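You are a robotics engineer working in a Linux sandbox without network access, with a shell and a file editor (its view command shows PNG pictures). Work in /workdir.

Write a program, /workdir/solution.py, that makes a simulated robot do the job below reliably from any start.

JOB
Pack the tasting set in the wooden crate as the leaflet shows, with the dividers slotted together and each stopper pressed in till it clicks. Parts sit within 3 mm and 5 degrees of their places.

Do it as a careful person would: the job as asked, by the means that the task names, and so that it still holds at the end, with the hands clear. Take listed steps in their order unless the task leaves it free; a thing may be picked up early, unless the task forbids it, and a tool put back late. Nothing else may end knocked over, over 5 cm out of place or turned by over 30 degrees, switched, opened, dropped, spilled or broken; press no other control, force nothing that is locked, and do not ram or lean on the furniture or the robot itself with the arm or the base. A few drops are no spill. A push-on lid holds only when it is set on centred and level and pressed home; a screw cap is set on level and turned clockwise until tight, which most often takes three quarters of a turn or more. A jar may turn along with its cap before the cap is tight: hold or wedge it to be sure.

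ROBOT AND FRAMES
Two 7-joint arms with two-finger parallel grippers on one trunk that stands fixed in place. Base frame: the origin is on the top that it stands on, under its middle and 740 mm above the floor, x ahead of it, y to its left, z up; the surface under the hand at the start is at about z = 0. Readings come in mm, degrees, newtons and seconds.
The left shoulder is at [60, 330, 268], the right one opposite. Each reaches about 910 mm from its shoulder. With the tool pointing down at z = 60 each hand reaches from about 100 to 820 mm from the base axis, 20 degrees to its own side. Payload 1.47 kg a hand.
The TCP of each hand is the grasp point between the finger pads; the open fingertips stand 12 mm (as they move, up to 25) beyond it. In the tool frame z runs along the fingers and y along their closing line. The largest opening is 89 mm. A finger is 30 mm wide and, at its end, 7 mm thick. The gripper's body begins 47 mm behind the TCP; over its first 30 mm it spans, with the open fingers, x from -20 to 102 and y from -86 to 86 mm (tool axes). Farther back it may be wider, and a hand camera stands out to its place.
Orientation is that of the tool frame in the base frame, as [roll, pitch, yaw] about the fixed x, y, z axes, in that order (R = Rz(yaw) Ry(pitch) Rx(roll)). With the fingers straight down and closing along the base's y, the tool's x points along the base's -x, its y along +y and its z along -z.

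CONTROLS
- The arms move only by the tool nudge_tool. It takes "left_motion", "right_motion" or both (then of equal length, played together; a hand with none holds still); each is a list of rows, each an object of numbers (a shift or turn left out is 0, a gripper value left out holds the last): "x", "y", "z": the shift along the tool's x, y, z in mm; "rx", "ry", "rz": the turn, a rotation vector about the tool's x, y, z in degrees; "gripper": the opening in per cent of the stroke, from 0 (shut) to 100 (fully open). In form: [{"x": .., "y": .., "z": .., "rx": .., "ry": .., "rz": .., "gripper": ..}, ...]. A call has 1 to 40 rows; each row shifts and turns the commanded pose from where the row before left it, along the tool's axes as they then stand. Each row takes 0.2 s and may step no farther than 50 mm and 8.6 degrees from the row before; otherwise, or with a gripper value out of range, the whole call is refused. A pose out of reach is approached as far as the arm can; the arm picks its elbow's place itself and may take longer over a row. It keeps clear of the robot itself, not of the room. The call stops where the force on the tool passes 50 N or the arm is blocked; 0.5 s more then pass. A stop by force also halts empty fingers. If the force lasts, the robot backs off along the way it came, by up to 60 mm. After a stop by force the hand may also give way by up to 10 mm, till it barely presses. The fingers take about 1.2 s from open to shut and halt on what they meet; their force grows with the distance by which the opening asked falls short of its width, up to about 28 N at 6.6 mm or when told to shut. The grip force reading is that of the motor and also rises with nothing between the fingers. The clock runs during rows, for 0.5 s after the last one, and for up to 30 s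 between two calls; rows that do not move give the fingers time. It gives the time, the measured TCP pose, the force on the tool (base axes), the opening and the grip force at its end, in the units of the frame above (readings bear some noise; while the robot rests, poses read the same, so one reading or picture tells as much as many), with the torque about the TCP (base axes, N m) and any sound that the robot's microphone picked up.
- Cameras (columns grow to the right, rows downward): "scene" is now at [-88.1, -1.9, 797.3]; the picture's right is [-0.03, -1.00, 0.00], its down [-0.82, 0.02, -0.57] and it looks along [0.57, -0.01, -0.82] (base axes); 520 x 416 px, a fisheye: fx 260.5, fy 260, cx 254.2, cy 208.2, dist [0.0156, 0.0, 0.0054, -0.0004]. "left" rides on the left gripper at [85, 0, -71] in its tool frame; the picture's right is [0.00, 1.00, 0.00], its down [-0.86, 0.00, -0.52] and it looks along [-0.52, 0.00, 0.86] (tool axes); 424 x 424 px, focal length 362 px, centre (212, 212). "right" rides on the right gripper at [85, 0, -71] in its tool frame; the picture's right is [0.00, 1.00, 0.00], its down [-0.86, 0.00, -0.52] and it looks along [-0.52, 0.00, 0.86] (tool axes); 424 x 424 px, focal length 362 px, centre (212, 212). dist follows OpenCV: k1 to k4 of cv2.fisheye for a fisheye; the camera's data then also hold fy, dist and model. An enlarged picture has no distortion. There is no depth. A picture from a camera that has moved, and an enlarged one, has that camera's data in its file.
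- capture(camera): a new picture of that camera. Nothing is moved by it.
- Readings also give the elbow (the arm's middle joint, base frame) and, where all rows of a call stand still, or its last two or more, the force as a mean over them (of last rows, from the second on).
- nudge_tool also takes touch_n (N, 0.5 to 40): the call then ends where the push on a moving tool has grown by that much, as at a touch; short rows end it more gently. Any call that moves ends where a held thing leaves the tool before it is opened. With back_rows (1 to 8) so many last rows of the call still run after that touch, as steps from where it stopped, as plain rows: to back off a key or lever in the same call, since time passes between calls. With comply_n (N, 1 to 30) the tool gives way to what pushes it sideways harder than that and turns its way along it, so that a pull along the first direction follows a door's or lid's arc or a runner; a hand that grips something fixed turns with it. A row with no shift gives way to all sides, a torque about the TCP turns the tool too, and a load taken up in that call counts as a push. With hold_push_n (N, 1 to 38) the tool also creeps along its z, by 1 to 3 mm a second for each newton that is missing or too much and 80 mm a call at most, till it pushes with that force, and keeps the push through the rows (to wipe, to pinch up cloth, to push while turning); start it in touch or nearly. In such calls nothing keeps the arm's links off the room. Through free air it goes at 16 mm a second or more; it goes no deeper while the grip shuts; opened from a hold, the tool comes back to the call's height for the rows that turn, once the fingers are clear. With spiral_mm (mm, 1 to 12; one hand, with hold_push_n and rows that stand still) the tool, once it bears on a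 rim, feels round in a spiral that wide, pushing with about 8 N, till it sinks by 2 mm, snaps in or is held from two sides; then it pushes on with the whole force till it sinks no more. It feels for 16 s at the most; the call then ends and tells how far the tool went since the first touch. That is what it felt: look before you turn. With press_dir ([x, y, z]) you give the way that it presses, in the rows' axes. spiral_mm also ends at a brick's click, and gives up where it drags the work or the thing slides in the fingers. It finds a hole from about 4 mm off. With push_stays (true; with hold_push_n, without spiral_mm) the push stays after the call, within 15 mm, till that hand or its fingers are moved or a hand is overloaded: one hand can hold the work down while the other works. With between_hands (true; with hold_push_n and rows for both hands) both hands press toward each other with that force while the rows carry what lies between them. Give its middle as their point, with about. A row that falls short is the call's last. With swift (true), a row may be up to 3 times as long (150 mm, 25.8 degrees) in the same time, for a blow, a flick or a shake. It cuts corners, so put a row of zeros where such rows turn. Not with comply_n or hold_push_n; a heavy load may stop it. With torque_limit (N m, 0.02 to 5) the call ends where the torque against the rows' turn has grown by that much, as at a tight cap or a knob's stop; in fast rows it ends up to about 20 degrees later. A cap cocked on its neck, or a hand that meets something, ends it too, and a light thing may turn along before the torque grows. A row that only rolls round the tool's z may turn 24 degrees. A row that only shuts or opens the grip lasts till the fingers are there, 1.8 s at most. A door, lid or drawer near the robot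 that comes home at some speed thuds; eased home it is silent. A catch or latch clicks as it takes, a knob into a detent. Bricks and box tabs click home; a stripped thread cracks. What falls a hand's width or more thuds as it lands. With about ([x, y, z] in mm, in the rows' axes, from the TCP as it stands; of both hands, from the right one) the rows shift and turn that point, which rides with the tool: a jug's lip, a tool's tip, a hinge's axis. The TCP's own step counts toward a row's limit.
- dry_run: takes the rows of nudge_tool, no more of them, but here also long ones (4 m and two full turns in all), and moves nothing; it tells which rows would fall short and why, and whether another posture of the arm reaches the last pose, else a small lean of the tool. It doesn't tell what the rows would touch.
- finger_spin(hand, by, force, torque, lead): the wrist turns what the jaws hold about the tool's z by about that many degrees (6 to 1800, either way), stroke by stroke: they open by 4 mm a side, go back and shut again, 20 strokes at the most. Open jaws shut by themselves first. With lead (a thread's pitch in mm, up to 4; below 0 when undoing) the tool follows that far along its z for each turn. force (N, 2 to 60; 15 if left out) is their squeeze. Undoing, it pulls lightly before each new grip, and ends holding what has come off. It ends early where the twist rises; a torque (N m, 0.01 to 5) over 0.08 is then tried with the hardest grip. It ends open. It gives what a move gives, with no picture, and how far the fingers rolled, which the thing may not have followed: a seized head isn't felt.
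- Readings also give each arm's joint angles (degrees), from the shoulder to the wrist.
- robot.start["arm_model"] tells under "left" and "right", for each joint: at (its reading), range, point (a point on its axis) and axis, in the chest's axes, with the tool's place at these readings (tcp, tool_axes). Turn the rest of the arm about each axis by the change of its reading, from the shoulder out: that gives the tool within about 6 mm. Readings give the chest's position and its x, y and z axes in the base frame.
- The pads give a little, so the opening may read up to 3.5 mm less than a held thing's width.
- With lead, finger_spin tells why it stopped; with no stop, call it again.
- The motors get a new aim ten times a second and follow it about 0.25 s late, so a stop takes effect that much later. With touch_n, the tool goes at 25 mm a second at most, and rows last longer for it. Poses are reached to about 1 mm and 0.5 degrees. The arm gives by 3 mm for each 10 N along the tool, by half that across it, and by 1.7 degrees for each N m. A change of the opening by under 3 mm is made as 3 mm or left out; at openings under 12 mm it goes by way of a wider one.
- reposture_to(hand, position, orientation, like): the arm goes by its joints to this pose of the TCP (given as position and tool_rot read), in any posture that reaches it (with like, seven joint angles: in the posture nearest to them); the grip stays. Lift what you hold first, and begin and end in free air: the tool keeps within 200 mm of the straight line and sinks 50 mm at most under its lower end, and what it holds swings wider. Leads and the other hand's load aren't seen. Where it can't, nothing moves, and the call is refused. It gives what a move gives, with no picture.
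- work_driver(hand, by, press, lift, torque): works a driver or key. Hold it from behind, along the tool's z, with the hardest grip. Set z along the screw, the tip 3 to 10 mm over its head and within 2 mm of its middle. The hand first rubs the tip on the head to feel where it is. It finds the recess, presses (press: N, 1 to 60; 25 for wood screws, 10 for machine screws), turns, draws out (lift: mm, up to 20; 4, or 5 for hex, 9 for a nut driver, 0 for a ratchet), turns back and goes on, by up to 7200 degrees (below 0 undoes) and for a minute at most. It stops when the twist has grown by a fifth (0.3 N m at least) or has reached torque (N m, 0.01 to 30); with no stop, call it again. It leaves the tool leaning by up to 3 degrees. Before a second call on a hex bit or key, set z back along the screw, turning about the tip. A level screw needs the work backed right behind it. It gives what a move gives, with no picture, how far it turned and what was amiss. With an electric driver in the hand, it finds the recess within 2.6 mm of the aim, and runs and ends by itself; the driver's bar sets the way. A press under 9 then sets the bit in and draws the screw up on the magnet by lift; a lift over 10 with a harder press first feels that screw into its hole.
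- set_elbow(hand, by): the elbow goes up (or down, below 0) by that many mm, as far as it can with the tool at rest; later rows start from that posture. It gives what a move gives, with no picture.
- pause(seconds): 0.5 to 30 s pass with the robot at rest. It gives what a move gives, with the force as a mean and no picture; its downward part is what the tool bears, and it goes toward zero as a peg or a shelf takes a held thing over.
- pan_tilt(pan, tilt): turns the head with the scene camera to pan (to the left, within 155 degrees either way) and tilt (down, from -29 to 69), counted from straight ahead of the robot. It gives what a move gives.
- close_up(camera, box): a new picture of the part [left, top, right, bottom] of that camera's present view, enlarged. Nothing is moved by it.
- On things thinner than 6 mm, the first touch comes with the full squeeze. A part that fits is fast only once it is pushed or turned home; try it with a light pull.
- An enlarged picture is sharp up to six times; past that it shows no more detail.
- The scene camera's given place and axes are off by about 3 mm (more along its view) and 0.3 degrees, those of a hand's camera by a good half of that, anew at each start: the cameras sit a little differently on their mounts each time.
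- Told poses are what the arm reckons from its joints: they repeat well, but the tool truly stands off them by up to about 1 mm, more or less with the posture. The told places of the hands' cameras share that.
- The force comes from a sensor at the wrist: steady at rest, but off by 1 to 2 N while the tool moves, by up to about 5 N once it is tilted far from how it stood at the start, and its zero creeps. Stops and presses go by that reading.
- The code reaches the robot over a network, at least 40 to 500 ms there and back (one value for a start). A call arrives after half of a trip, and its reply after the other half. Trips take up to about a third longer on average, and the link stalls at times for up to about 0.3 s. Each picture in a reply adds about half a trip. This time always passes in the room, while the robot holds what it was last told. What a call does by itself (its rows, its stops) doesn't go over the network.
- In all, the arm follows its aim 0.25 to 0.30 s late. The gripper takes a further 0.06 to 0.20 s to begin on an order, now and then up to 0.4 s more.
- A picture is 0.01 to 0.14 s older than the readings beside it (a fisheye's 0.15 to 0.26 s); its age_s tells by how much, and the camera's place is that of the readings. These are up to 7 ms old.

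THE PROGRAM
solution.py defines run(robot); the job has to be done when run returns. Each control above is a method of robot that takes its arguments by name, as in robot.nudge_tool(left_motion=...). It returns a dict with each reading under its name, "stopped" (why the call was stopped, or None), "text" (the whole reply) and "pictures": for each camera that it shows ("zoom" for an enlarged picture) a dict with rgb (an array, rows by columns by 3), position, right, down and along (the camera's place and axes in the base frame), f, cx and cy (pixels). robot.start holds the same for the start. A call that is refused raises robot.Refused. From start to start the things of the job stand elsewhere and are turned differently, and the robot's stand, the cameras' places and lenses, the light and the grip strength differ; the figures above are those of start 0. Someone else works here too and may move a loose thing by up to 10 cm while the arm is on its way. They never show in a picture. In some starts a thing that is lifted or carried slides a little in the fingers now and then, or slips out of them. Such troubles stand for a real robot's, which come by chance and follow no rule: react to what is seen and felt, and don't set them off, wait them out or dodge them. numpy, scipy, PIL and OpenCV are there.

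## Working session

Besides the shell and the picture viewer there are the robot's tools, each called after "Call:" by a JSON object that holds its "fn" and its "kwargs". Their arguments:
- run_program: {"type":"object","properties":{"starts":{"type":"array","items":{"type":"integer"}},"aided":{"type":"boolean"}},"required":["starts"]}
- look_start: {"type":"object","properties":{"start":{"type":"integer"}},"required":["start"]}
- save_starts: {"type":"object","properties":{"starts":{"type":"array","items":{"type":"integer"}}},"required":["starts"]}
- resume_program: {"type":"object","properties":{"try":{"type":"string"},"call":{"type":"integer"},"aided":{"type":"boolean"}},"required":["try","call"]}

Start 0 reads:
clock: 0.0
left_position: [416.2, 311.0, 274.4]
left_tool_rot: [-180.0, 0.0, -180.0]
left_wrist_force: [0.0, 0.0, 0.0]
left_wrist_torque: [0.0, 0.0, 0.0]
left_finger_gap: 88.8
left_finger_force: 0.1
left_joint angles: [76.9, -49.0, -53.6, 129.3, -37.5, 86.1, -141.8]
left_elbow: [56.0, 534.9, 484.1]
right_position: [380.1, -93.6, 343.7]
right_tool_rot: [-179.9, 0.0, 179.9]
right_wrist_force: [0.0, 0.0, 0.0]
right_wrist_torque: [0.0, 0.0, 0.0]
right_finger_gap: 88.8
right_finger_force: 0.0
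right_joint angles: [45.9, -15.6, -8.0, 113.9, -2.3, 81.7, -141.4]
right_elbow: [45.1, -356.1, 563.9]
chest position: [0.0, -0.1, 267.7]
chest axes: [[1.0, 0.0, 0.0], [0.0, 1.0, 0.0], [0.0, 0.0, 1.0]]
head pan, tilt: [-1.5, 55.3]
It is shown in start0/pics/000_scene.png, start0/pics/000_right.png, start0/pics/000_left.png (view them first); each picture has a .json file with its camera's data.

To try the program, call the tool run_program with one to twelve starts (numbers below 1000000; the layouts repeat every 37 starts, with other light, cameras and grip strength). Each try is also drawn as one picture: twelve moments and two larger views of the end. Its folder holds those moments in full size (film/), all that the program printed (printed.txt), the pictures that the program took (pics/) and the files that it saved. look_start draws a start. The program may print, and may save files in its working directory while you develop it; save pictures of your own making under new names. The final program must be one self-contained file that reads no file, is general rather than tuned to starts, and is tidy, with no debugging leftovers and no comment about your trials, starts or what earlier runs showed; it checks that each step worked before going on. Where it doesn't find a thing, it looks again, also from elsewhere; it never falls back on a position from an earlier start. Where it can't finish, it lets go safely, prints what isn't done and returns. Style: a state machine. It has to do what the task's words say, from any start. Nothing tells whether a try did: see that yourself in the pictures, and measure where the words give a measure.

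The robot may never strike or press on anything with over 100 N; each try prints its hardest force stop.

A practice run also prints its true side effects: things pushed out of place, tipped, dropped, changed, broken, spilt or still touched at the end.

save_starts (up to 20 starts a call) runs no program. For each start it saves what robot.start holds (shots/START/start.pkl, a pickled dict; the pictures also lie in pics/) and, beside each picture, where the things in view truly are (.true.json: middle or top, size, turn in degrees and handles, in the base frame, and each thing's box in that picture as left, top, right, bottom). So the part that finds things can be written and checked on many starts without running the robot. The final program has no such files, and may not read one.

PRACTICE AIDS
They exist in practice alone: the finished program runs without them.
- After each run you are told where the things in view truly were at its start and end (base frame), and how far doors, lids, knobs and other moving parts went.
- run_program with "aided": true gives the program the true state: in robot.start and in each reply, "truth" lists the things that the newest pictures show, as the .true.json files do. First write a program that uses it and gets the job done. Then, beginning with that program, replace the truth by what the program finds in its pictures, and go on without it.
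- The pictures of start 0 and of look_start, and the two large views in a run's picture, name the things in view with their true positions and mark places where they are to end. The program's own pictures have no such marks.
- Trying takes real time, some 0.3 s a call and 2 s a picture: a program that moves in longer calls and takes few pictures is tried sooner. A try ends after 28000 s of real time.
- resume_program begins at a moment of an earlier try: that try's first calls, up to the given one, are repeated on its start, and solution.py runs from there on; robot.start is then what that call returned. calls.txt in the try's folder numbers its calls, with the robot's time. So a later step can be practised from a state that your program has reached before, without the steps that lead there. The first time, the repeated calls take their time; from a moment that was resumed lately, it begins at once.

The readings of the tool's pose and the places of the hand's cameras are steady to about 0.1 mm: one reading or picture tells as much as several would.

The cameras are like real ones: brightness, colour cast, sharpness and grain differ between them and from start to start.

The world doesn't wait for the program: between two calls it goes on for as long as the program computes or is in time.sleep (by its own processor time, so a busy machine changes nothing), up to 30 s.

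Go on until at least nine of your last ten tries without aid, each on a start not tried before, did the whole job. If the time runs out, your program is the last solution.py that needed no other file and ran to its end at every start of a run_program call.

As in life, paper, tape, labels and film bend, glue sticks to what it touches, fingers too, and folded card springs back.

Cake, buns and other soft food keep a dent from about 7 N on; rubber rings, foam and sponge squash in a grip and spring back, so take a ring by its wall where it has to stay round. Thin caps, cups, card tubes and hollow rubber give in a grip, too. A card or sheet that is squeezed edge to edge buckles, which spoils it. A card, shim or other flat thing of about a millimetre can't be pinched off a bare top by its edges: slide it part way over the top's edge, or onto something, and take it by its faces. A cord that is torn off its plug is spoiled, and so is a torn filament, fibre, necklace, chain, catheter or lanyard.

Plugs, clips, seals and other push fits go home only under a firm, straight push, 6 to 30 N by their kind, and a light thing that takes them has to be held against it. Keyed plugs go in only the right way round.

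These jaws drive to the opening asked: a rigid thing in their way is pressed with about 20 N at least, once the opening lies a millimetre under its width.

```bash
cd /workdir; ls -laR . | head -50; cat start0/pics/*.json; nproc; free -g; python3 -V
```

```text
.:
total 16
drwxr-xr-x  4 agent agent 4096 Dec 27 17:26 .
drwxr-xr-x 22 root  root  4096 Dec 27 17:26 ..
drwxr-xr-x  2 agent agent 4096 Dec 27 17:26 pics
drwxr-xr-x  3 agent agent 4096 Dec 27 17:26 start0

./pics:
total 8
drwxr-xr-x 2 agent agent 4096 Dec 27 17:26 .
drwxr-xr-x 4 agent agent 4096 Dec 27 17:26 ..

./start0:
total 12
drwxr-xr-x 3 agent agent 4096 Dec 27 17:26 .
drwxr-xr-x 4 agent agent 4096 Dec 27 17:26 ..
drwxr-xr-x 2 agent agent 4096 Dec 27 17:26 pics

./start0/pics:
total 768
drwxr-xr-x 2 agent agent   4096 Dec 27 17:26 .
drwxr-xr-x 3 agent agent   4096 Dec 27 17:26 ..
-rw-r--r-- 1 agent agent    192 Jan  1  1970 000_left.json
-rw-r--r-- 1 agent agent 192621 Jan  1  1970 000_left.png
-rw-r--r-- 1 agent agent    194 Jan  1  1970 000_right.json
-rw-r--r-- 1 agent agent 272909 Jan  1  1970 000_right.png
-rw-r--r-- 1 agent agent    268 Jan  1  1970 000_scene.json
-rw-r--r-- 1 agent agent 293053 Jan  1  1970 000_scene.png
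{"position": [330.5, 310.4, 345.4], "right": [0.0018, 1.0, 0.0015], "down": [0.8557, -0.0023, 0.5174], "along": [0.5174, 0.0004, -0.8557], "f": 362.5, "cx": 212.0, "cy": 212.0, "age_s": 0.031}{"position": [294.7, -94.0, 414.0], "right": [0.0022, 1.0, -0.0018], "down": [0.8559, -0.0009, 0.5172], "along": [0.5172, -0.0027, -0.8559], "f": 362.5, "cx": 212.0, "cy": 212.0, "age_s": 0.024}{"position": [-88.1, -1.9, 797.3], "right": [-0.0261, -0.9997, 0.0], "down": [-0.8214, 0.0214, -0.5699], "along": [0.5697, -0.0149, -0.8217], "f": 260.5, "cx": 254.2, "cy": 208.2, "fy": 260.0, "dist": [0.0156, 0.0, 0.0054, -0.0004], "model": "fisheye", "age_s": 0.217}2
               total        used        free      shared  buff/cache   available
Mem:               3           0           3           0           0           3
Swap:              0           0           0
Python 3.13.15
```

View /workdir/start0/pics/000_scene.png

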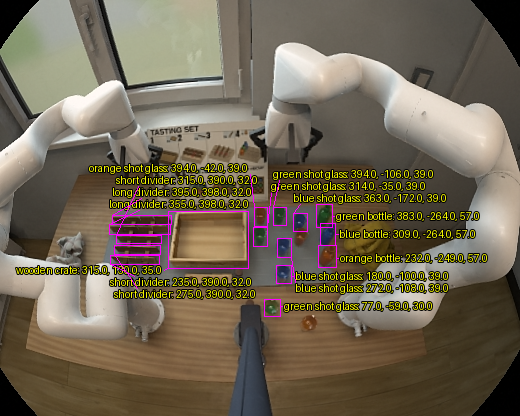

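View /workdir/start0/pics/000_right.png

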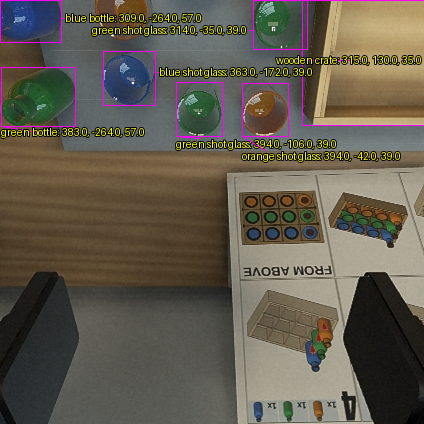

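View /workdir/start0/pics/000_left.png

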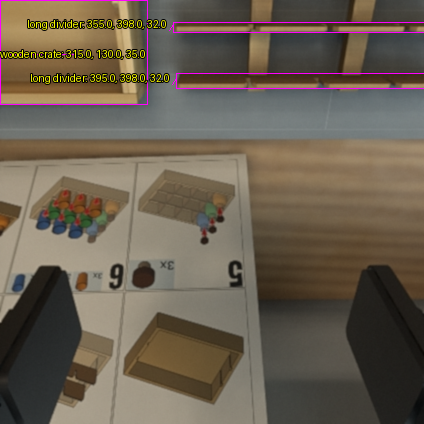

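Call:
{"fn": "save_starts", "kwargs": {"starts": [0,1,2,3,4,5,6,7,8,9,10,11,12,13,14,15,16,17,18,19]}}

```text
shots/0: start.pkl, pics/000_scene.true.json, pics/000_right.true.json, pics/000_left.true.json
shots/1: start.pkl, pics/000_scene.true.json, pics/000_right.true.json, pics/000_left.true.json
shots/2: start.pkl, pics/000_scene.true.json, pics/000_right.true.json, pics/000_left.true.json
shots/3: start.pkl, pics/000_scene.true.json, pics/000_right.true.json, pics/000_left.true.json
shots/4: start.pkl, pics/000_scene.true.json, pics/000_right.true.json, pics/000_left.true.json
shots/5: start.pkl, pics/000_scene.true.json, pics/000_right.true.json, pics/000_left.true.json
shots/6: start.pkl, pics/000_scene.true.json, pics/000_right.true.json, pics/000_left.true.json
shots/7: start.pkl, pics/000_scene.true.json, pics/000_right.true.json, pics/000_left.true.json
shots/8: start.pkl, pics/000_scene.true.json, pics/000_right.true.json, pics/000_left.true.json
shots/9: start.pkl, pics/000_scene.true.json, pics/000_right.true.json, pics/000_left.true.json
shots/10: start.pkl, pics/000_scene.true.json, pics/000_right.true.json, pics/000_left.true.json
shots/11: start.pkl, pics/000_scene.true.json, pics/000_right.true.json, pics/000_left.true.json
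shots/12: start.pkl, pics/000_scene.true.json, pics/000_right.true.json, pics/000_left.true.json
shots/13: start.pkl, pics/000_scene.true.json, pics/000_right.true.json, pics/000_left.true.json
shots/14: start.pkl, pics/000_scene.true.json, pics/000_right.true.json, pics/000_left.true.json
shots/15: start.pkl, pics/000_scene.true.json, pics/000_right.true.json, pics/000_left.true.json
shots/16: start.pkl, pics/000_scene.true.json, pics/000_right.true.json, pics/000_left.true.json
shots/17: start.pkl, pics/000_scene.true.json, pics/000_right.true.json, pics/000_left.true.json
shots/18: start.pkl, pics/000_scene.true.json, pics/000_right.true.json, pics/000_left.true.json
shots/19: start.pkl, pics/000_scene.true.json, pics/000_right.true.json, pics/000_left.true.json
```

Call:
{"fn": "look_start", "kwargs": {"start": 1}}

```text
clock: 0.0
left_position: [366.4, 138.5, 345.5]
left_tool_rot: [-180.0, 0.0, 180.0]
left_wrist_force: [0.0, 0.0, 0.0]
left_wrist_torque: [0.0, 0.0, 0.0]
left_finger_gap: 88.8
left_finger_force: 0.1
left_joint angles: [61.3, -25.0, -22.8, 119.7, -9.5, 83.6, -138.5]
left_elbow: [38.9, 410.1, 554.2]
right_position: [407.9, -219.3, 276.6]
right_tool_rot: [-179.9, 0.0, 180.0]
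right_wrist_force: [0.0, 0.0, 0.0]
right_wrist_torque: [0.0, 0.0, 0.0]
right_finger_gap: 88.8
right_finger_force: 0.0
right_joint angles: [77.9, -35.8, -47.8, 129.1, -26.3, 78.2, -138.1]
right_elbow: [67.9, -477.9, 525.9]
chest position: [0.1, -0.1, 268.1]
chest axes: [[1.0, 0.0004, 0.0], [-0.0004, 1.0, 0.0], [0.0, 0.0, 1.0]]
head pan, tilt: [-14.3, 62.9]
pictures: runs/002_start1/pics/000_scene.png, runs/002_start1/pics/000_right.png, runs/002_start1/pics/000_left.png
```

```bash
cd /workdir; ls shots/0 shots/0/pics; cat shots/0/pics/000_scene.true.json; python3 -c "
import pickle
d=pickle.load(open('shots/0/start.pkl','rb'))
for k,v in d.items():
    if k!='pictures': print(k,':',v)
print({k:list(v.keys()) for k,v in d['pictures'].items()})
"; pip list 2>/dev/null; which gcc g++ cc
```

```text
shots/0:
pics
start.pkl

shots/0/pics:
000_left.json
000_left.png
000_left.true.json
000_right.json
000_right.png
000_right.true.json
000_scene.json
000_scene.png
000_scene.true.json
{"time_s": 0.0, "things": [{"name": "wooden crate", "centre": [315.0, 130.0, 35.0], "size": [245.0, 184.0, 52.0], "yaw": -90.0, "tilt": 0, "foot_top_z": [9.0, 61.0], "box": [168, 211, 248, 268]}, {"name": "long divider", "centre": [355.0, 398.0, 32.0], "size": [231.0, 3.0, 45.0], "yaw": -90.0, "tilt": 0, "foot_top_z": [9.0, 54.0], "box": [109, 224, 170, 234]}, {"name": "long divider", "centre": [395.0, 398.0, 32.0], "size": [231.0, 3.0, 45.0], "yaw": -90.0, "tilt": 0, "foot_top_z": [9.0, 54.0], "box": [112, 215, 171, 224]}, {"name": "short divider", "centre": [235.0, 390.0, 32.0], "size": [166.0, 3.0, 45.0], "yaw": -90.0, "tilt": 0, "foot_top_z": [9.0, 54.0], "box": [110, 255, 159, 264]}, {"name": "short divider", "centre": [275.0, 390.0, 32.0], "size": [166.0, 3.0, 45.0], "yaw": -90.0, "tilt": 0,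 "foot_top_z": [9.0, 54.0], "box": [114, 245, 160, 254]}, {"name": "short divider", "centre": [315.0, 390.0, 32.0], "size": [166.0, 3.0, 45.0], "yaw": -90.0, "tilt": 0, "foot_top_z": [9.0, 54.0], "box": [116, 235, 161, 243]}, {"name": "blue bottle", "centre": [309.0, -264.0, 57.0], "size": [44.0, 44.0, 95.0], "yaw": 121.0, "tilt": 0, "foot_top_z": [9.0, 104.0], "box": [320, 223, 335, 245]}, {"name": "blue shot glass", "centre": [180.0, -100.0, 39.0], "size": [44.0, 42.0, 60.0], "yaw": -58.0, "tilt": 0, "foot_top_z": [9.0, 69.0], "box": [276, 265, 291, 283]}, {"name": "blue shot glass", "centre": [272.0, -108.0, 39.0], "size": [44.0, 42.0, 60.0], "yaw": -18.0, "tilt": 0, "foot_top_z": [9.0, 69.0], "box": [277, 238, 291, 257]}, {"name": "blue shot glass", "centre": [363.0, -172.0, 39.0], "size": [44.0, 42.0, 60.0], "yaw": -92.0, "tilt": 0, "foot_top_z": [9.0, 69.0], "box": [293, 213, 307, 231]}, {"name": "green bottle", "centre": [383.0, -264.0, 57.0], "size": [44.0, 44.0, 95.0], "yaw": -152.0, "tilt": 0, "foot_top_z": [9.0, 104.0], "box": [316, 204, 332, 227]}, {"name": "green shot glass", "centre": [77.0, -59.0, 30.0], "size": [44.0, 42.0, 60.0], "yaw": 83.0, "tilt": 0, "foot_top_z": [0.0, 60.0], "box": [264, 299, 280, 316]}, {"name": "green shot glass", "centre": [314.0, -35.0, 39.0], "size": [44.0, 42.0, 60.0], "yaw": 107.0, "tilt": 0, "foot_top_z": [9.0, 69.0], "box": [253, 227, 267, 246]}, {"name": "green shot glass", "centre": [394.0, -106.0, 39.0], "size": [44.0, 42.0, 60.0], "yaw": 90.0, "tilt": 0, "foot_top_z": [9.0, 69.0], "box": [273, 207, 286, 225]}, {"name": "orange bottle", "centre": [232.0, -249.0, 57.0], "size": [44.0, 44.0, 95.0], "yaw": -92.0, "tilt": 0, "foot_top_z": [9.0, 104.0], "box": [318, 245, 336, 267]}, {"name": "orange shot glass", "centre": [394.0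, -42.0, 39.0], "size": [44.0, 42.0, 60.0], "yaw": 90.0, "tilt": 0, "foot_top_z": [9.0, 69.0], "box": [254, 207, 267, 226]}]}stopped : None
text : clock: 0.0
left_position: [416.2, 311.0, 274.4]
left_tool_rot: [-180.0, 0.0, -180.0]
left_wrist_force: [0.0, 0.0, 0.0]
left_wrist_torque: [0.0, 0.0, 0.0]
left_finger_gap: 88.8
left_finger_force: 0.1
left_joint angles: [76.9, -49.0, -53.6, 129.3, -37.5, 86.1, -141.8]
left_elbow: [56.0, 534.9, 484.1]
right_position: [380.1, -93.6, 343.7]
right_tool_rot: [-179.9, 0.0, 179.9]
right_wrist_force: [0.0, 0.0, 0.0]
right_wrist_torque: [0.0, 0.0, 0.0]
right_finger_gap: 88.8
right_finger_force: 0.0
right_joint angles: [45.9, -15.6, -8.0, 113.9, -2.3, 81.7, -141.4]
right_elbow: [45.1, -356.1, 563.9]
chest position: [0.0, -0.1, 267.7]
chest axes: [[1.0, 0.0, 0.0], [0.0, 1.0, 0.0], [0.0, 0.0, 1.0]]
head pan, tilt: [-1.5, 55.3]
clock : 0.0
left_position : [416.2, 311.0, 274.4]
left_tool_rot : [-180.0, 0.0, -180.0]
left_wrist_force : [0.0, 0.0, 0.0]
left_wrist_torque : [0.0, 0.0, 0.0]
left_finger_gap : 88.8
left_finger_force : 0.1
left_joint angles : [76.9, -49.0, -53.6, 129.3, -37.5, 86.1, -141.8]
left_elbow : [56.0, 534.9, 484.1]
right_position : [380.1, -93.6, 343.7]
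right_tool_rot : [-179.9, 0.0, 179.9]
right_wrist_force : [0.0, 0.0, 0.0]
right_wrist_torque : [0.0, 0.0, 0.0]
right_finger_gap : 88.8
right_finger_force : 0.0
right_joint angles : [45.9, -15.6, -8.0, 113.9, -2.3, 81.7, -141.4]
right_elbow : [45.1, -356.1, 563.9]
chest position : [0.0, -0.1, 267.7]
chest axes : [[1.0, 0.0, 0.0], [0.0, 1.0, 0.0], [0.0, 0.0, 1.0]]
head pan, tilt : [-1.5, 55.3]
arm_model : {'left': {'at': [76.89, -49.0, -53.59, 129.32, -37.52, 86.06, -141.76], 'range': [[-175.0, 175.0], [-116.0, 118.0], [-175.0, 175.0], [-3.0, 181.0], [-175.0, 175.0], [-95.0, 178.0], [-175.0, 175.0]], 'point': [[60.0, 330.0, 0.0], [60.0, 330.0, 0.0], [9.9, 545.4, 192.3], [55.7, 535.0, 215.8], [356.5, 357.8, 253.4], [356.5, 357.8, 253.4], [416.1, 310.8, 156.4]], 'axis': [[0.0, 0.0, -1.0], [0.974, 0.2267, 0.0], [0.1711, -0.735, -0.6561], [0.4583, 0.6489, -0.6074], [-0.7832, 0.6179, 0.0692], [0.6194, 0.785, 0.0003], [0.0002, -0.0006, 1.0]], 'slides': [False, False, False, False, False, False, False], 'tcp': [416.1, 310.9, 6.6], 'tool_axes': [[-1.0, 0.0006, 0.0002], [0.0006, 1.0, 0.0006], [-0.0002, 0.0006, -1.0]]}, 'right': {'at': [45.95, -15.65, -8.05, 113.92, -2.29, 81.69, -141.41], 'range': [[-175.0, 175.0], [-116.0, 118.0], [-175.0, 175.0], [-3.0, 181.0], [-175.0, 175.0], [-95.0, 178.0], [-175.0, 175.0]], 'point': [[60.0, -330.0, 0.0], [60.0, -330.0, 0.0], [5.1, -386.8, 282.2], [45.1, -355.9, 296.2], [321.0, -140.2, 322.7], [321.0, -140.2, 322.7], [380.4, -93.1, 225.5]], 'axis': [[0.0, 0.0, 1.0], [-0.7187, 0.6953, 0.0], [-0.1875, -0.1938, 0.9629], [-0.6179, 0.7854, 0.0378], [0.774, 0.616, -0.1463], [-0.6229, 0.7823, -0.0018], [-0.0003, -0.0026, -1.0]], 'slides': [False, False, False, False, False, False, False], 'tcp': [380.3, -93.5, 75.7], 'tool_axes': [[-1.0, 0.0011, 0.0003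], [0.0011, 1.0, -0.0026], [-0.0003, -0.0026, -1.0]]}}
{'scene': ['position', 'right', 'down', 'along', 'f', 'cx', 'cy', 'fy', 'dist', 'model', 'age_s', 'rgb'], 'right': ['position', 'right', 'down', 'along', 'f', 'cx', 'cy', 'age_s', 'rgb'], 'left': ['position', 'right', 'down', 'along', 'f', 'cx', 'cy', 'age_s', 'rgb']}which: no gcc in (/usr/local/sbin:/usr/local/bin:/usr/sbin:/usr/bin:/sbin:/bin)
which: no g++ in (/usr/local/sbin:/usr/local/bin:/usr/sbin:/usr/bin:/sbin:/bin)
which: no cc in (/usr/local/sbin:/usr/local/bin:/usr/sbin:/usr/bin:/sbin:/bin)
```

View /workdir/runs/002_start1/pics/000_scene.png

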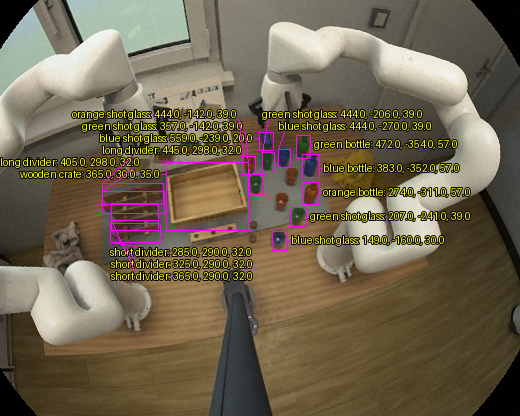

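```bash
cd /workdir; mkdir -p tmp; cat > tools.py <<'E'
import pickle, json, numpy as np, cv2
from PIL import Image
def load(s): return pickle.load(open(f'/workdir/shots/{s}/start.pkl','rb'))
def truth(s):
    out={}
    for c in ('scene','left','right'):
        for t in json.load(open(f'/workdir/shots/{s}/pics/000_{c}.true.json'))['things']:
            out[(t['name'],tuple(t['centre']))]=t
    return list(out.values())
def montage(ims,cols,path,scale=1):
    h=max(i.shape[0] for i in ims); w=max(i.shape[1] for i in ims)
    rows=(len(ims)+cols-1)//cols
    M=np.zeros((rows*h,cols*w,3),np.uint8)
    for k,i in enumerate(ims):
        if i.ndim==2: i=np.dstack([i]*3)
        M[k//cols*h:k//cols*h+i.shape[0],k%cols*w:k%cols*w+i.shape[1]]=i
    if scale!=1: M=cv2.resize(M,None,fx=scale,fy=scale,interpolation=cv2.INTER_CUBIC)
    Image.fromarray(M).save(path)
E
python3 -c "
from tools import *
montage([load(s)['pictures']['scene']['rgb'][60:350,60:440] for s in range(6)],3,'tmp/m.png',1.7)
import scipy,PIL;print(np.__version__,scipy.__version__,cv2.__version__)
for s in range(20):
    T=truth(s); d=load(s)
    print(s,[ (t['name'],t['centre'],t['size'],t['yaw']) for t in T if 'crate' in t['name']], len(T), set(t['name'] for t in T)-{'wooden crate','long divider','short divider'}-{c+' '+k for c in ('blue','green','orange') for k in ('bottle','shot glass')}, d['head pan, tilt'])
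"
```

```text
2.3.5 1.16.1 4.12.0
0 [('wooden crate', [315.0, 130.0, 35.0], [245.0, 184.0, 52.0], -90.0)] 16 set() [-1.5, 55.3]
1 [('wooden crate', [365.0, 30.0, 35.0], [245.0, 184.0, 52.0], -90.0)] 16 set() [-14.3, 62.9]
2 [('wooden crate', [315.0, 30.0, 35.0], [245.0, 184.0, 52.0], -90.0)] 16 set() [1.2, 60.1]
3 [('wooden crate', [365.0, 30.0, 35.0], [245.0, 184.0, 52.0], -90.0)] 16 set() [22.3, 68.8]
4 [('wooden crate', [365.0, -20.0, 35.0], [245.0, 184.0, 52.0], -90.0)] 16 set() [-33.0, 68.8]
5 [('wooden crate', [365.0, 130.0, 35.0], [245.0, 184.0, 52.0], -90.0)] 16 set() [9.7, 65.5]
6 [('wooden crate', [315.0, 130.0, 35.0], [245.0, 184.0, 52.0], -90.0)] 16 set() [16.4, 68.8]
7 [('wooden crate', [365.0, 130.0, 35.0], [245.0, 184.0, 52.0], -90.0)] 16 set() [23.0, 68.8]
8 [('wooden crate', [365.0, 80.0, 35.0], [245.0, 184.0, 52.0], -90.0)] 16 set() [-4.6, 65.3]
9 [('wooden crate', [365.0, 80.0, 35.0], [245.0, 184.0, 52.0], -90.0)] 16 set() [18.4, 61.4]
10 [('wooden crate', [315.0, 80.0, 35.0], [245.0, 184.0, 52.0], -90.0)] 16 set() [-7.0, 68.8]
11 [('wooden crate', [365.0, 30.0, 35.0], [245.0, 184.0, 52.0], -90.0)] 16 set() [-23.9, 42.3]
12 [('wooden crate', [365.0, 130.0, 35.0], [245.0, 184.0, 52.0], -90.0)] 16 set() [13.1, 66.1]
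13 [('wooden crate', [315.0, 80.0, 35.0], [245.0, 184.0, 52.0], -90.0)] 16 set() [-0.8, 56.6]
14 [('wooden crate', [365.0, 130.0, 35.0], [245.0, 184.0, 52.0], -90.0)] 16 set() [25.7, 68.8]
15 [('wooden crate', [365.0, 30.0, 35.0], [245.0, 184.0, 52.0], -90.0)] 16 set() [-13.8, 56.1]
16 [('wooden crate', [365.0, 80.0, 35.0], [245.0, 184.0, 52.0], -90.0)] 16 set() [18.4, 68.8]
17 [('wooden crate', [365.0, 30.0, 35.0], [245.0, 184.0, 52.0], -90.0)] 16 set() [8.2, 68.8]
18 [('wooden crate', [365.0, 30.0, 35.0], [245.0, 184.0, 52.0], -90.0)] 16 set() [-14.0, 59.3]
19 [('wooden crate', [365.0, 30.0, 35.0], [245.0, 184.0, 52.0], -90.0)] 16 set() [-13.3, 54.3]
```

View /workdir/tmp/m.png

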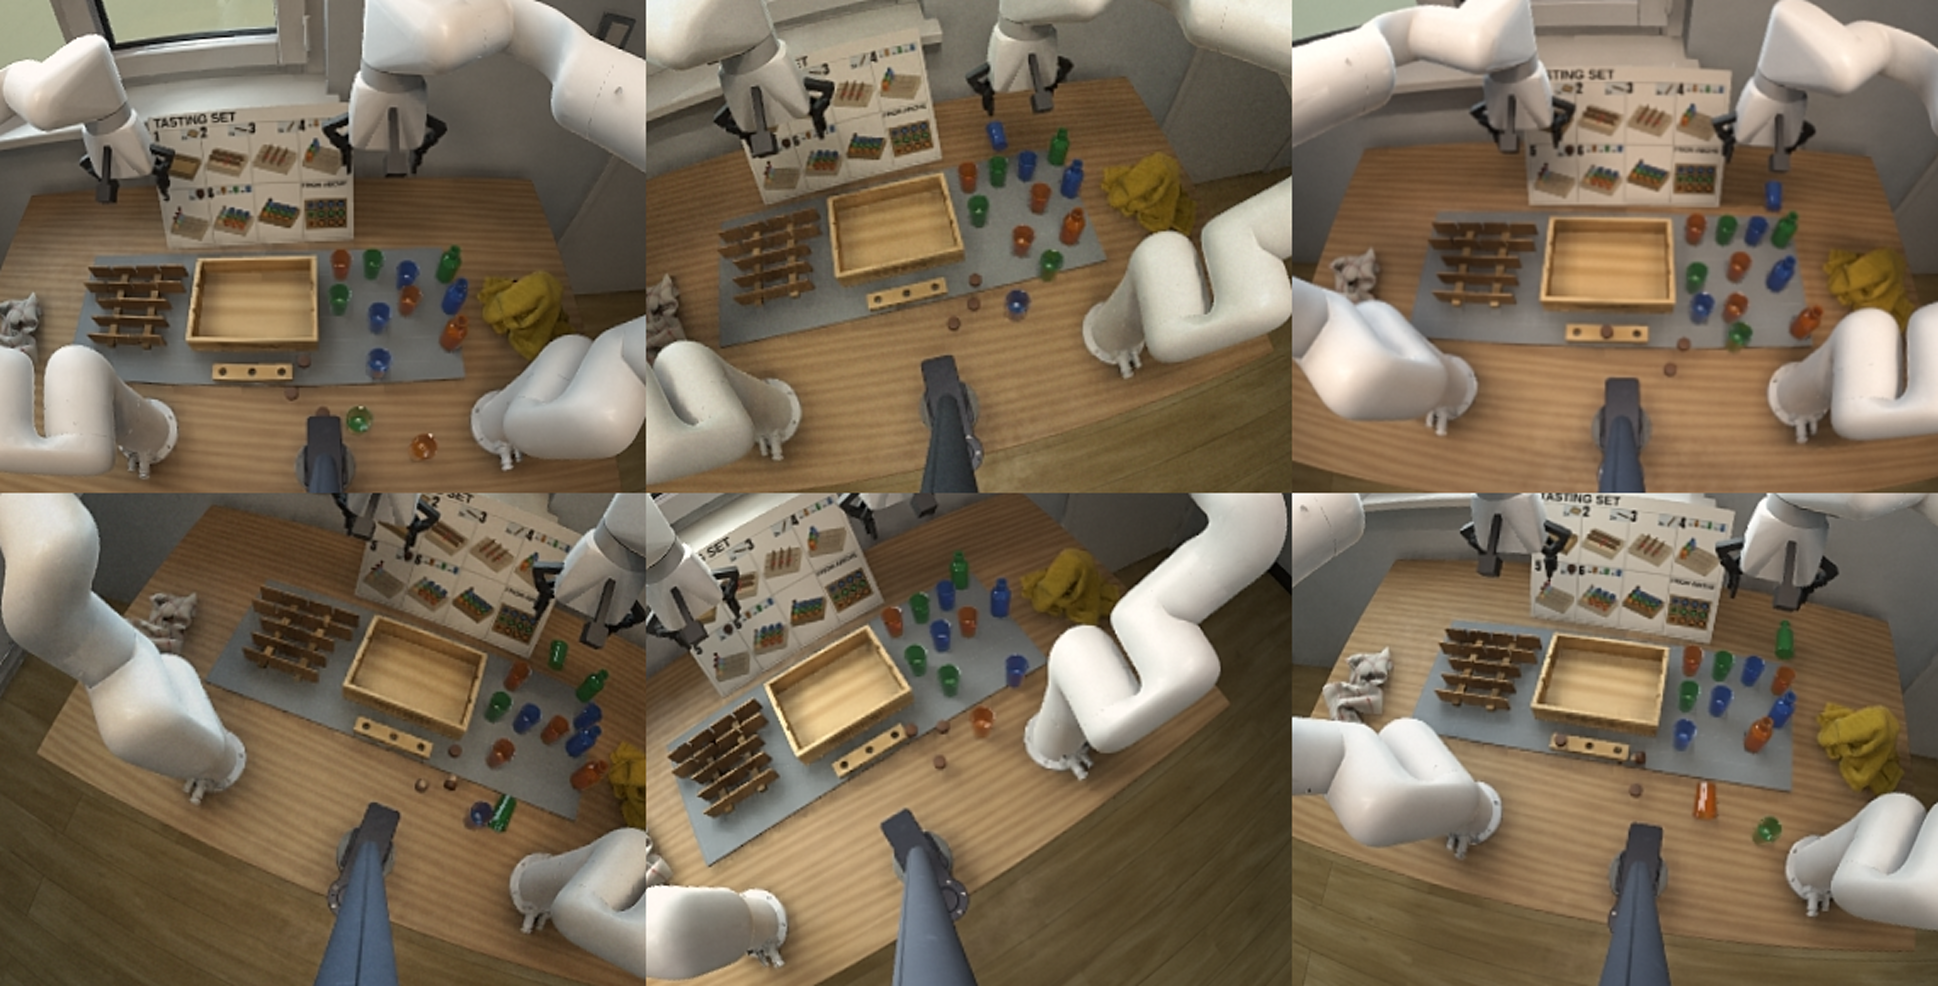

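Call:
{"fn": "save_starts", "kwargs": {"starts": [20,21,22,23,24,25,26,27,28,29,30,31,32,33,34,35,36]}}

```text
shots/20: start.pkl, pics/000_scene.true.json, pics/000_right.true.json, pics/000_left.true.json
shots/21: start.pkl, pics/000_scene.true.json, pics/000_right.true.json, pics/000_left.true.json
shots/22: start.pkl, pics/000_scene.true.json, pics/000_right.true.json, pics/000_left.true.json
shots/23: start.pkl, pics/000_scene.true.json, pics/000_right.true.json, pics/000_left.true.json
shots/24: start.pkl, pics/000_scene.true.json, pics/000_right.true.json, pics/000_left.true.json
shots/25: start.pkl, pics/000_scene.true.json, pics/000_right.true.json, pics/000_left.true.json
shots/26: start.pkl, pics/000_scene.true.json, pics/000_right.true.json, pics/000_left.true.json
shots/27: start.pkl, pics/000_scene.true.json, pics/000_right.true.json, pics/000_left.true.json
shots/28: start.pkl, pics/000_scene.true.json, pics/000_right.true.json, pics/000_left.true.json
shots/29: start.pkl, pics/000_scene.true.json, pics/000_right.true.json, pics/000_left.true.json
shots/30: start.pkl, pics/000_scene.true.json, pics/000_right.true.json, pics/000_left.true.json
shots/31: start.pkl, pics/000_scene.true.json, pics/000_right.true.json, pics/000_left.true.json
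shots/32: start.pkl, pics/000_scene.true.json, pics/000_right.true.json, pics/000_left.true.json
shots/33: start.pkl, pics/000_scene.true.json, pics/000_right.true.json, pics/000_left.true.json
shots/34: start.pkl, pics/000_scene.true.json, pics/000_right.true.json, pics/000_left.true.json
shots/35: start.pkl, pics/000_scene.true.json, pics/000_right.true.json, pics/000_left.true.json
shots/36: start.pkl, pics/000_scene.true.json, pics/000_right.true.json, pics/000_left.true.json
```

```bash
cd /workdir; python3 -c "
from tools import *
for s in range(37):
    T=truth(s); d=load(s)
    cr=[t for t in T if 'crate' in t['name']][0]['centre']
    print(s,cr, ' | '.join('%s %s %s y%d t%d'%(t['name'].replace('shot glass','G').replace('bottle','B'),[int(v) for v in t['centre']],[int(v) for v in t['size']] if t['tilt'] else '',t['yaw'],t['tilt']) for t in T if ('crate' not in t['name'] and 'divider' not in t['name'] and (t['tilt']!=0 or t['foot_top_z'][0]!=9 or t['centre'][0]<150 or t['centre'][0]>500))))
"
```

```text
0 [315.0, 130.0, 35.0] green G [77, -59, 30]  y83 t0
1 [365.0, 30.0, 35.0] blue G [149, -160, 30]  y-1 t0 | blue G [559, -239, 20] [44, 42, 60] y-92 t86
2 [315.0, 30.0, 35.0] blue G [504, -336, 20] [44, 42, 60] y-116 t86
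3 [365.0, 30.0, 35.0] blue G [136, -164, 30]  y-175 t0 | green G [164, -211, 20] [44, 42, 60] y96 t86 | green G [562, -257, 20] [44, 42, 60] y-72 t86
4 [365.0, -20.0, 35.0] orange G [155, -221, 30]  y46 t0
5 [365.0, 130.0, 35.0] green B [570, -252, 22] [44, 44, 95] y87 t90 | green G [110, -215, 30]  y-9 t0
6 [315.0, 130.0, 35.0] blue G [85, -54, 30]  y-177 t0 | blue G [504, -194, 19] [44, 42, 60] y98 t87 | green G [89, -205, 30]  y-88 t0 | orange B [229, -332, 22] [44, 44, 95] y170 t90
7 [365.0, 130.0, 35.0] blue B [411, -350, 24] [44, 44, 95] y172 t88 | blue G [117, -103, 30]  y41 t0 | green G [560, -143, 20] [44, 42, 60] y89 t86 | orange B [206, -340, 22] [44, 44, 95] y175 t90
8 [365.0, 80.0, 35.0] green B [463, -379, 22] [44, 44, 95] y6 t90 | green G [98, -209, 30]  y-80 t0
9 [365.0, 80.0, 35.0] blue B [567, -270, 22] [44, 44, 95] y-85 t90 | green G [144, -103, 30]  y-117 t0
10 [315.0, 80.0, 35.0] blue B [327, -394, 27] [44, 44, 95] y-176 t84 | blue G [83, -116, 30]  y-94 t0 | blue G [518, -299, 20] [44, 42, 60] y-76 t86
11 [365.0, 30.0, 35.0] blue B [374, -443, 25] [44, 44, 95] y11 t86 | blue G [178, -163, 30]  y145 t0 | blue G [556, -272, 20] [44, 42, 60] y-91 t86 | orange B [298, -447, 26] [44, 44, 95] y-176 t86
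12 [365.0, 130.0, 35.0] orange B [150, -267, 22] [44, 44, 95] y-92 t90
13 [315.0, 80.0, 35.0] green G [93, -218, 30]  y170 t0 | green G [509, -209, 20] [44, 42, 60] y-100 t86 | orange B [201, -380, 22] [44, 44, 95] y2 t90
14 [365.0, 130.0, 35.0] blue G [99, -57, 30]  y125 t0 | orange B [269, -347, 22] [44, 44, 95] y-175 t90
15 [365.0, 30.0, 35.0] green G [149, -208, 20] [44, 42, 60] y-91 t86 | orange B [259, -425, 22] [44, 44, 95] y-2 t90
16 [365.0, 80.0, 35.0] green G [93, -196, 30]  y-126 t0
17 [365.0, 30.0, 35.0] green G [555, -269, 19] [44, 42, 60] y89 t87
18 [365.0, 30.0, 35.0] blue B [326, -432, 29] [44, 44, 95] y-13 t81 | blue G [502, -244, 39]  y84 t0 | blue G [556, -342, 20] [44, 42, 60] y72 t86 | green B [465, -444, 22] [44, 44, 95] y-179 t90 | orange B [186, -436, 22] [44, 44, 95] y164 t90
19 [365.0, 30.0, 35.0] blue G [121, -190, 30]  y136 t0 | green B [497, -426, 22] [44, 44, 95] y3 t90 | green G [173, -214, 20] [44, 42, 60] y74 t86 | green G [503, -229, 39]  y-89 t0 | orange B [272, -426, 22] [44, 44, 95] y177 t90
20 [365.0, 130.0, 35.0] green G [157, -68, 30]  y-56 t0 | orange B [143, -221, 22] [44, 44, 95] y-100 t90
21 [315.0, -20.0, 35.0] blue B [516, -291, 22] [44, 44, 95] y96 t90 | blue G [92, -212, 30]  y-120 t0 | green B [515, -383, 22] [44, 44, 95] y87 t90 | orange B [214, -477, 22] [44, 44, 95] y-2 t90
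22 [365.0, -70.0, 35.0] blue G [554, -400, 19] [44, 42, 60] y76 t87 | cork stopper [227, -15, 24]  y90 t0
23 [365.0, 80.0, 35.0] green B [567, -300, 22] [44, 44, 95] y-93 t90 | green G [117, -168, 30]  y26 t0 | green G [566, -196, 20] [44, 42, 60] y110 t86 | orange B [215, -387, 22] [44, 44, 95] y10 t90
24 [315.0, 80.0, 35.0] blue G [99, -104, 30]  y65 t0 | blue G [521, -199, 20] [44, 42, 60] y-109 t86
25 [365.0, 80.0, 35.0] blue B [386, -395, 27] [44, 44, 95] y179 t84 | green B [503, -212, 57]  y11 t0 | green G [150, -236, 20] [44, 42, 60] y109 t86 | orange B [249, -375, 22] [44, 44, 95] y176 t90
26 [365.0, 30.0, 35.0] blue B [566, -343, 22] [44, 44, 95] y93 t90 | blue G [182, -194, 34] [44, 42, 60] y76 t16
27 [365.0, 30.0, 35.0] blue B [418, -425, 22] [44, 44, 95] y-177 t90 | blue G [186, -325, 34] [44, 42, 60] y-145 t20 | green G [561, -247, 20] [44, 42, 60] y-78 t86
28 [365.0, 150.0, 35.0] blue G [134, -57, 30]  y-173 t0 | blue G [445, -320, 19] [44, 42, 60] y-9 t87 | green B [562, -177, 22] [44, 44, 95] y93 t90 | green G [156, -141, 30]  y149 t0 | orange B [142, -241, 48]  y-115 t0
29 [315.0, 130.0, 35.0] blue G [508, -200, 20] [44, 42, 60] y-105 t86 | green G [95, -115, 20] [44, 42, 60] y76 t86
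30 [365.0, 130.0, 35.0] green B [419, -323, 22] [44, 44, 95] y-1 t90 | green G [127, -61, 30]  y-159 t0 | green G [559, -140, 20] [44, 42, 60] y-97 t87 | orange B [222, -328, 22] [44, 44, 95] y7 t90
31 [315.0, 80.0, 35.0] green B [477, -371, 22] [44, 44, 95] y24 t90 | green G [110, -168, 19] [44, 42, 60] y81 t87 | green G [505, -204, 19] [44, 42, 60] y101 t87 | orange B [160, -389, 22] [44, 44, 95] y-2 t90
32 [365.0, 30.0, 35.0] blue B [406, -449, 23] [44, 44, 95] y-11 t89 | blue G [564, -305, 19] [44, 42, 60] y88 t87 | green B [494, -428, 22] [44, 44, 95] y-1 t90 | green G [151, -221, 19] [44, 42, 60] y-85 t87
33 [388.0, 86.0, 35.0] blue G [170, -124, 30]  y170 t0 | blue G [555, -340, 20] [44, 42, 60] y-106 t86
34 [365.0, 30.0, 35.0] blue G [163, -161, 30]  y-84 t0 | green B [418, -431, 22] [44, 44, 95] y-6 t90
35 [365.0, 30.0, 35.0] blue G [558, -226, 19] [44, 42, 60] y92 t87 | green B [482, -436, 22] [44, 44, 95] y178 t90 | orange B [180, -362, 51] [44, 44, 95] y166 t15
36 [365.0, 130.0, 35.0] blue B [377, -348, 26] [44, 44, 95] y-86 t85 | blue G [155, -77, 19] [44, 42, 60] y94 t87
```

```bash
cd /workdir; cat >> tools.py <<'E'
def project(cam,P):
    P=np.asarray(P,float)
    R=np.array([cam['right'],cam['down'],cam['along']]); q=(P-np.array(cam['position']))@R.T
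    x,y,z=q[...,0],q[...,1],q[...,2]
    if cam.get('model')=='fisheye':
        r=np.hypot(x,y); th=np.arctan2(r,z); k=cam['dist']
        td=th*(1+k[0]*th**2+k[1]*th**4+k[2]*th**6+k[3]*th**8); s=td/np.maximum(r,1e-9)
        return np.stack([cam['cx']+cam['f']*x*s,cam['cy']+cam['fy']*y*s],-1)
    return np.stack([cam['cx']+cam['f']*x/z,cam['cy']+cam['f']*y/z],-1)
def ortho(cam,x0,x1,y0,y1,z,res):
    xs=np.arange(x1,x0,-res); ys=np.arange(y1,y0,-res)
    X,Y=np.meshgrid(xs,ys,indexing='ij')
    uv=project(cam,np.stack([X,Y,np.full_like(X,z)],-1)).astype(np.float32)
    return cv2.remap(cam['rgb'],uv[...,0],uv[...,1],cv2.INTER_CUBIC)
E
python3 -c "
from tools import *
def o(s):
    im=ortho(load(s)['pictures']['scene'],0,660,-620,330,20,2).copy()
    cv2.putText(im,str(s),(5,25),0,0.9,(255,255,0),2); return im
montage([o(s) for s in range(6,22)],4,'tmp/m.png',1)
montage([o(s) for s in range(22,37)],4,'tmp/m2.png',1)
"
```

```text
(no output)
```

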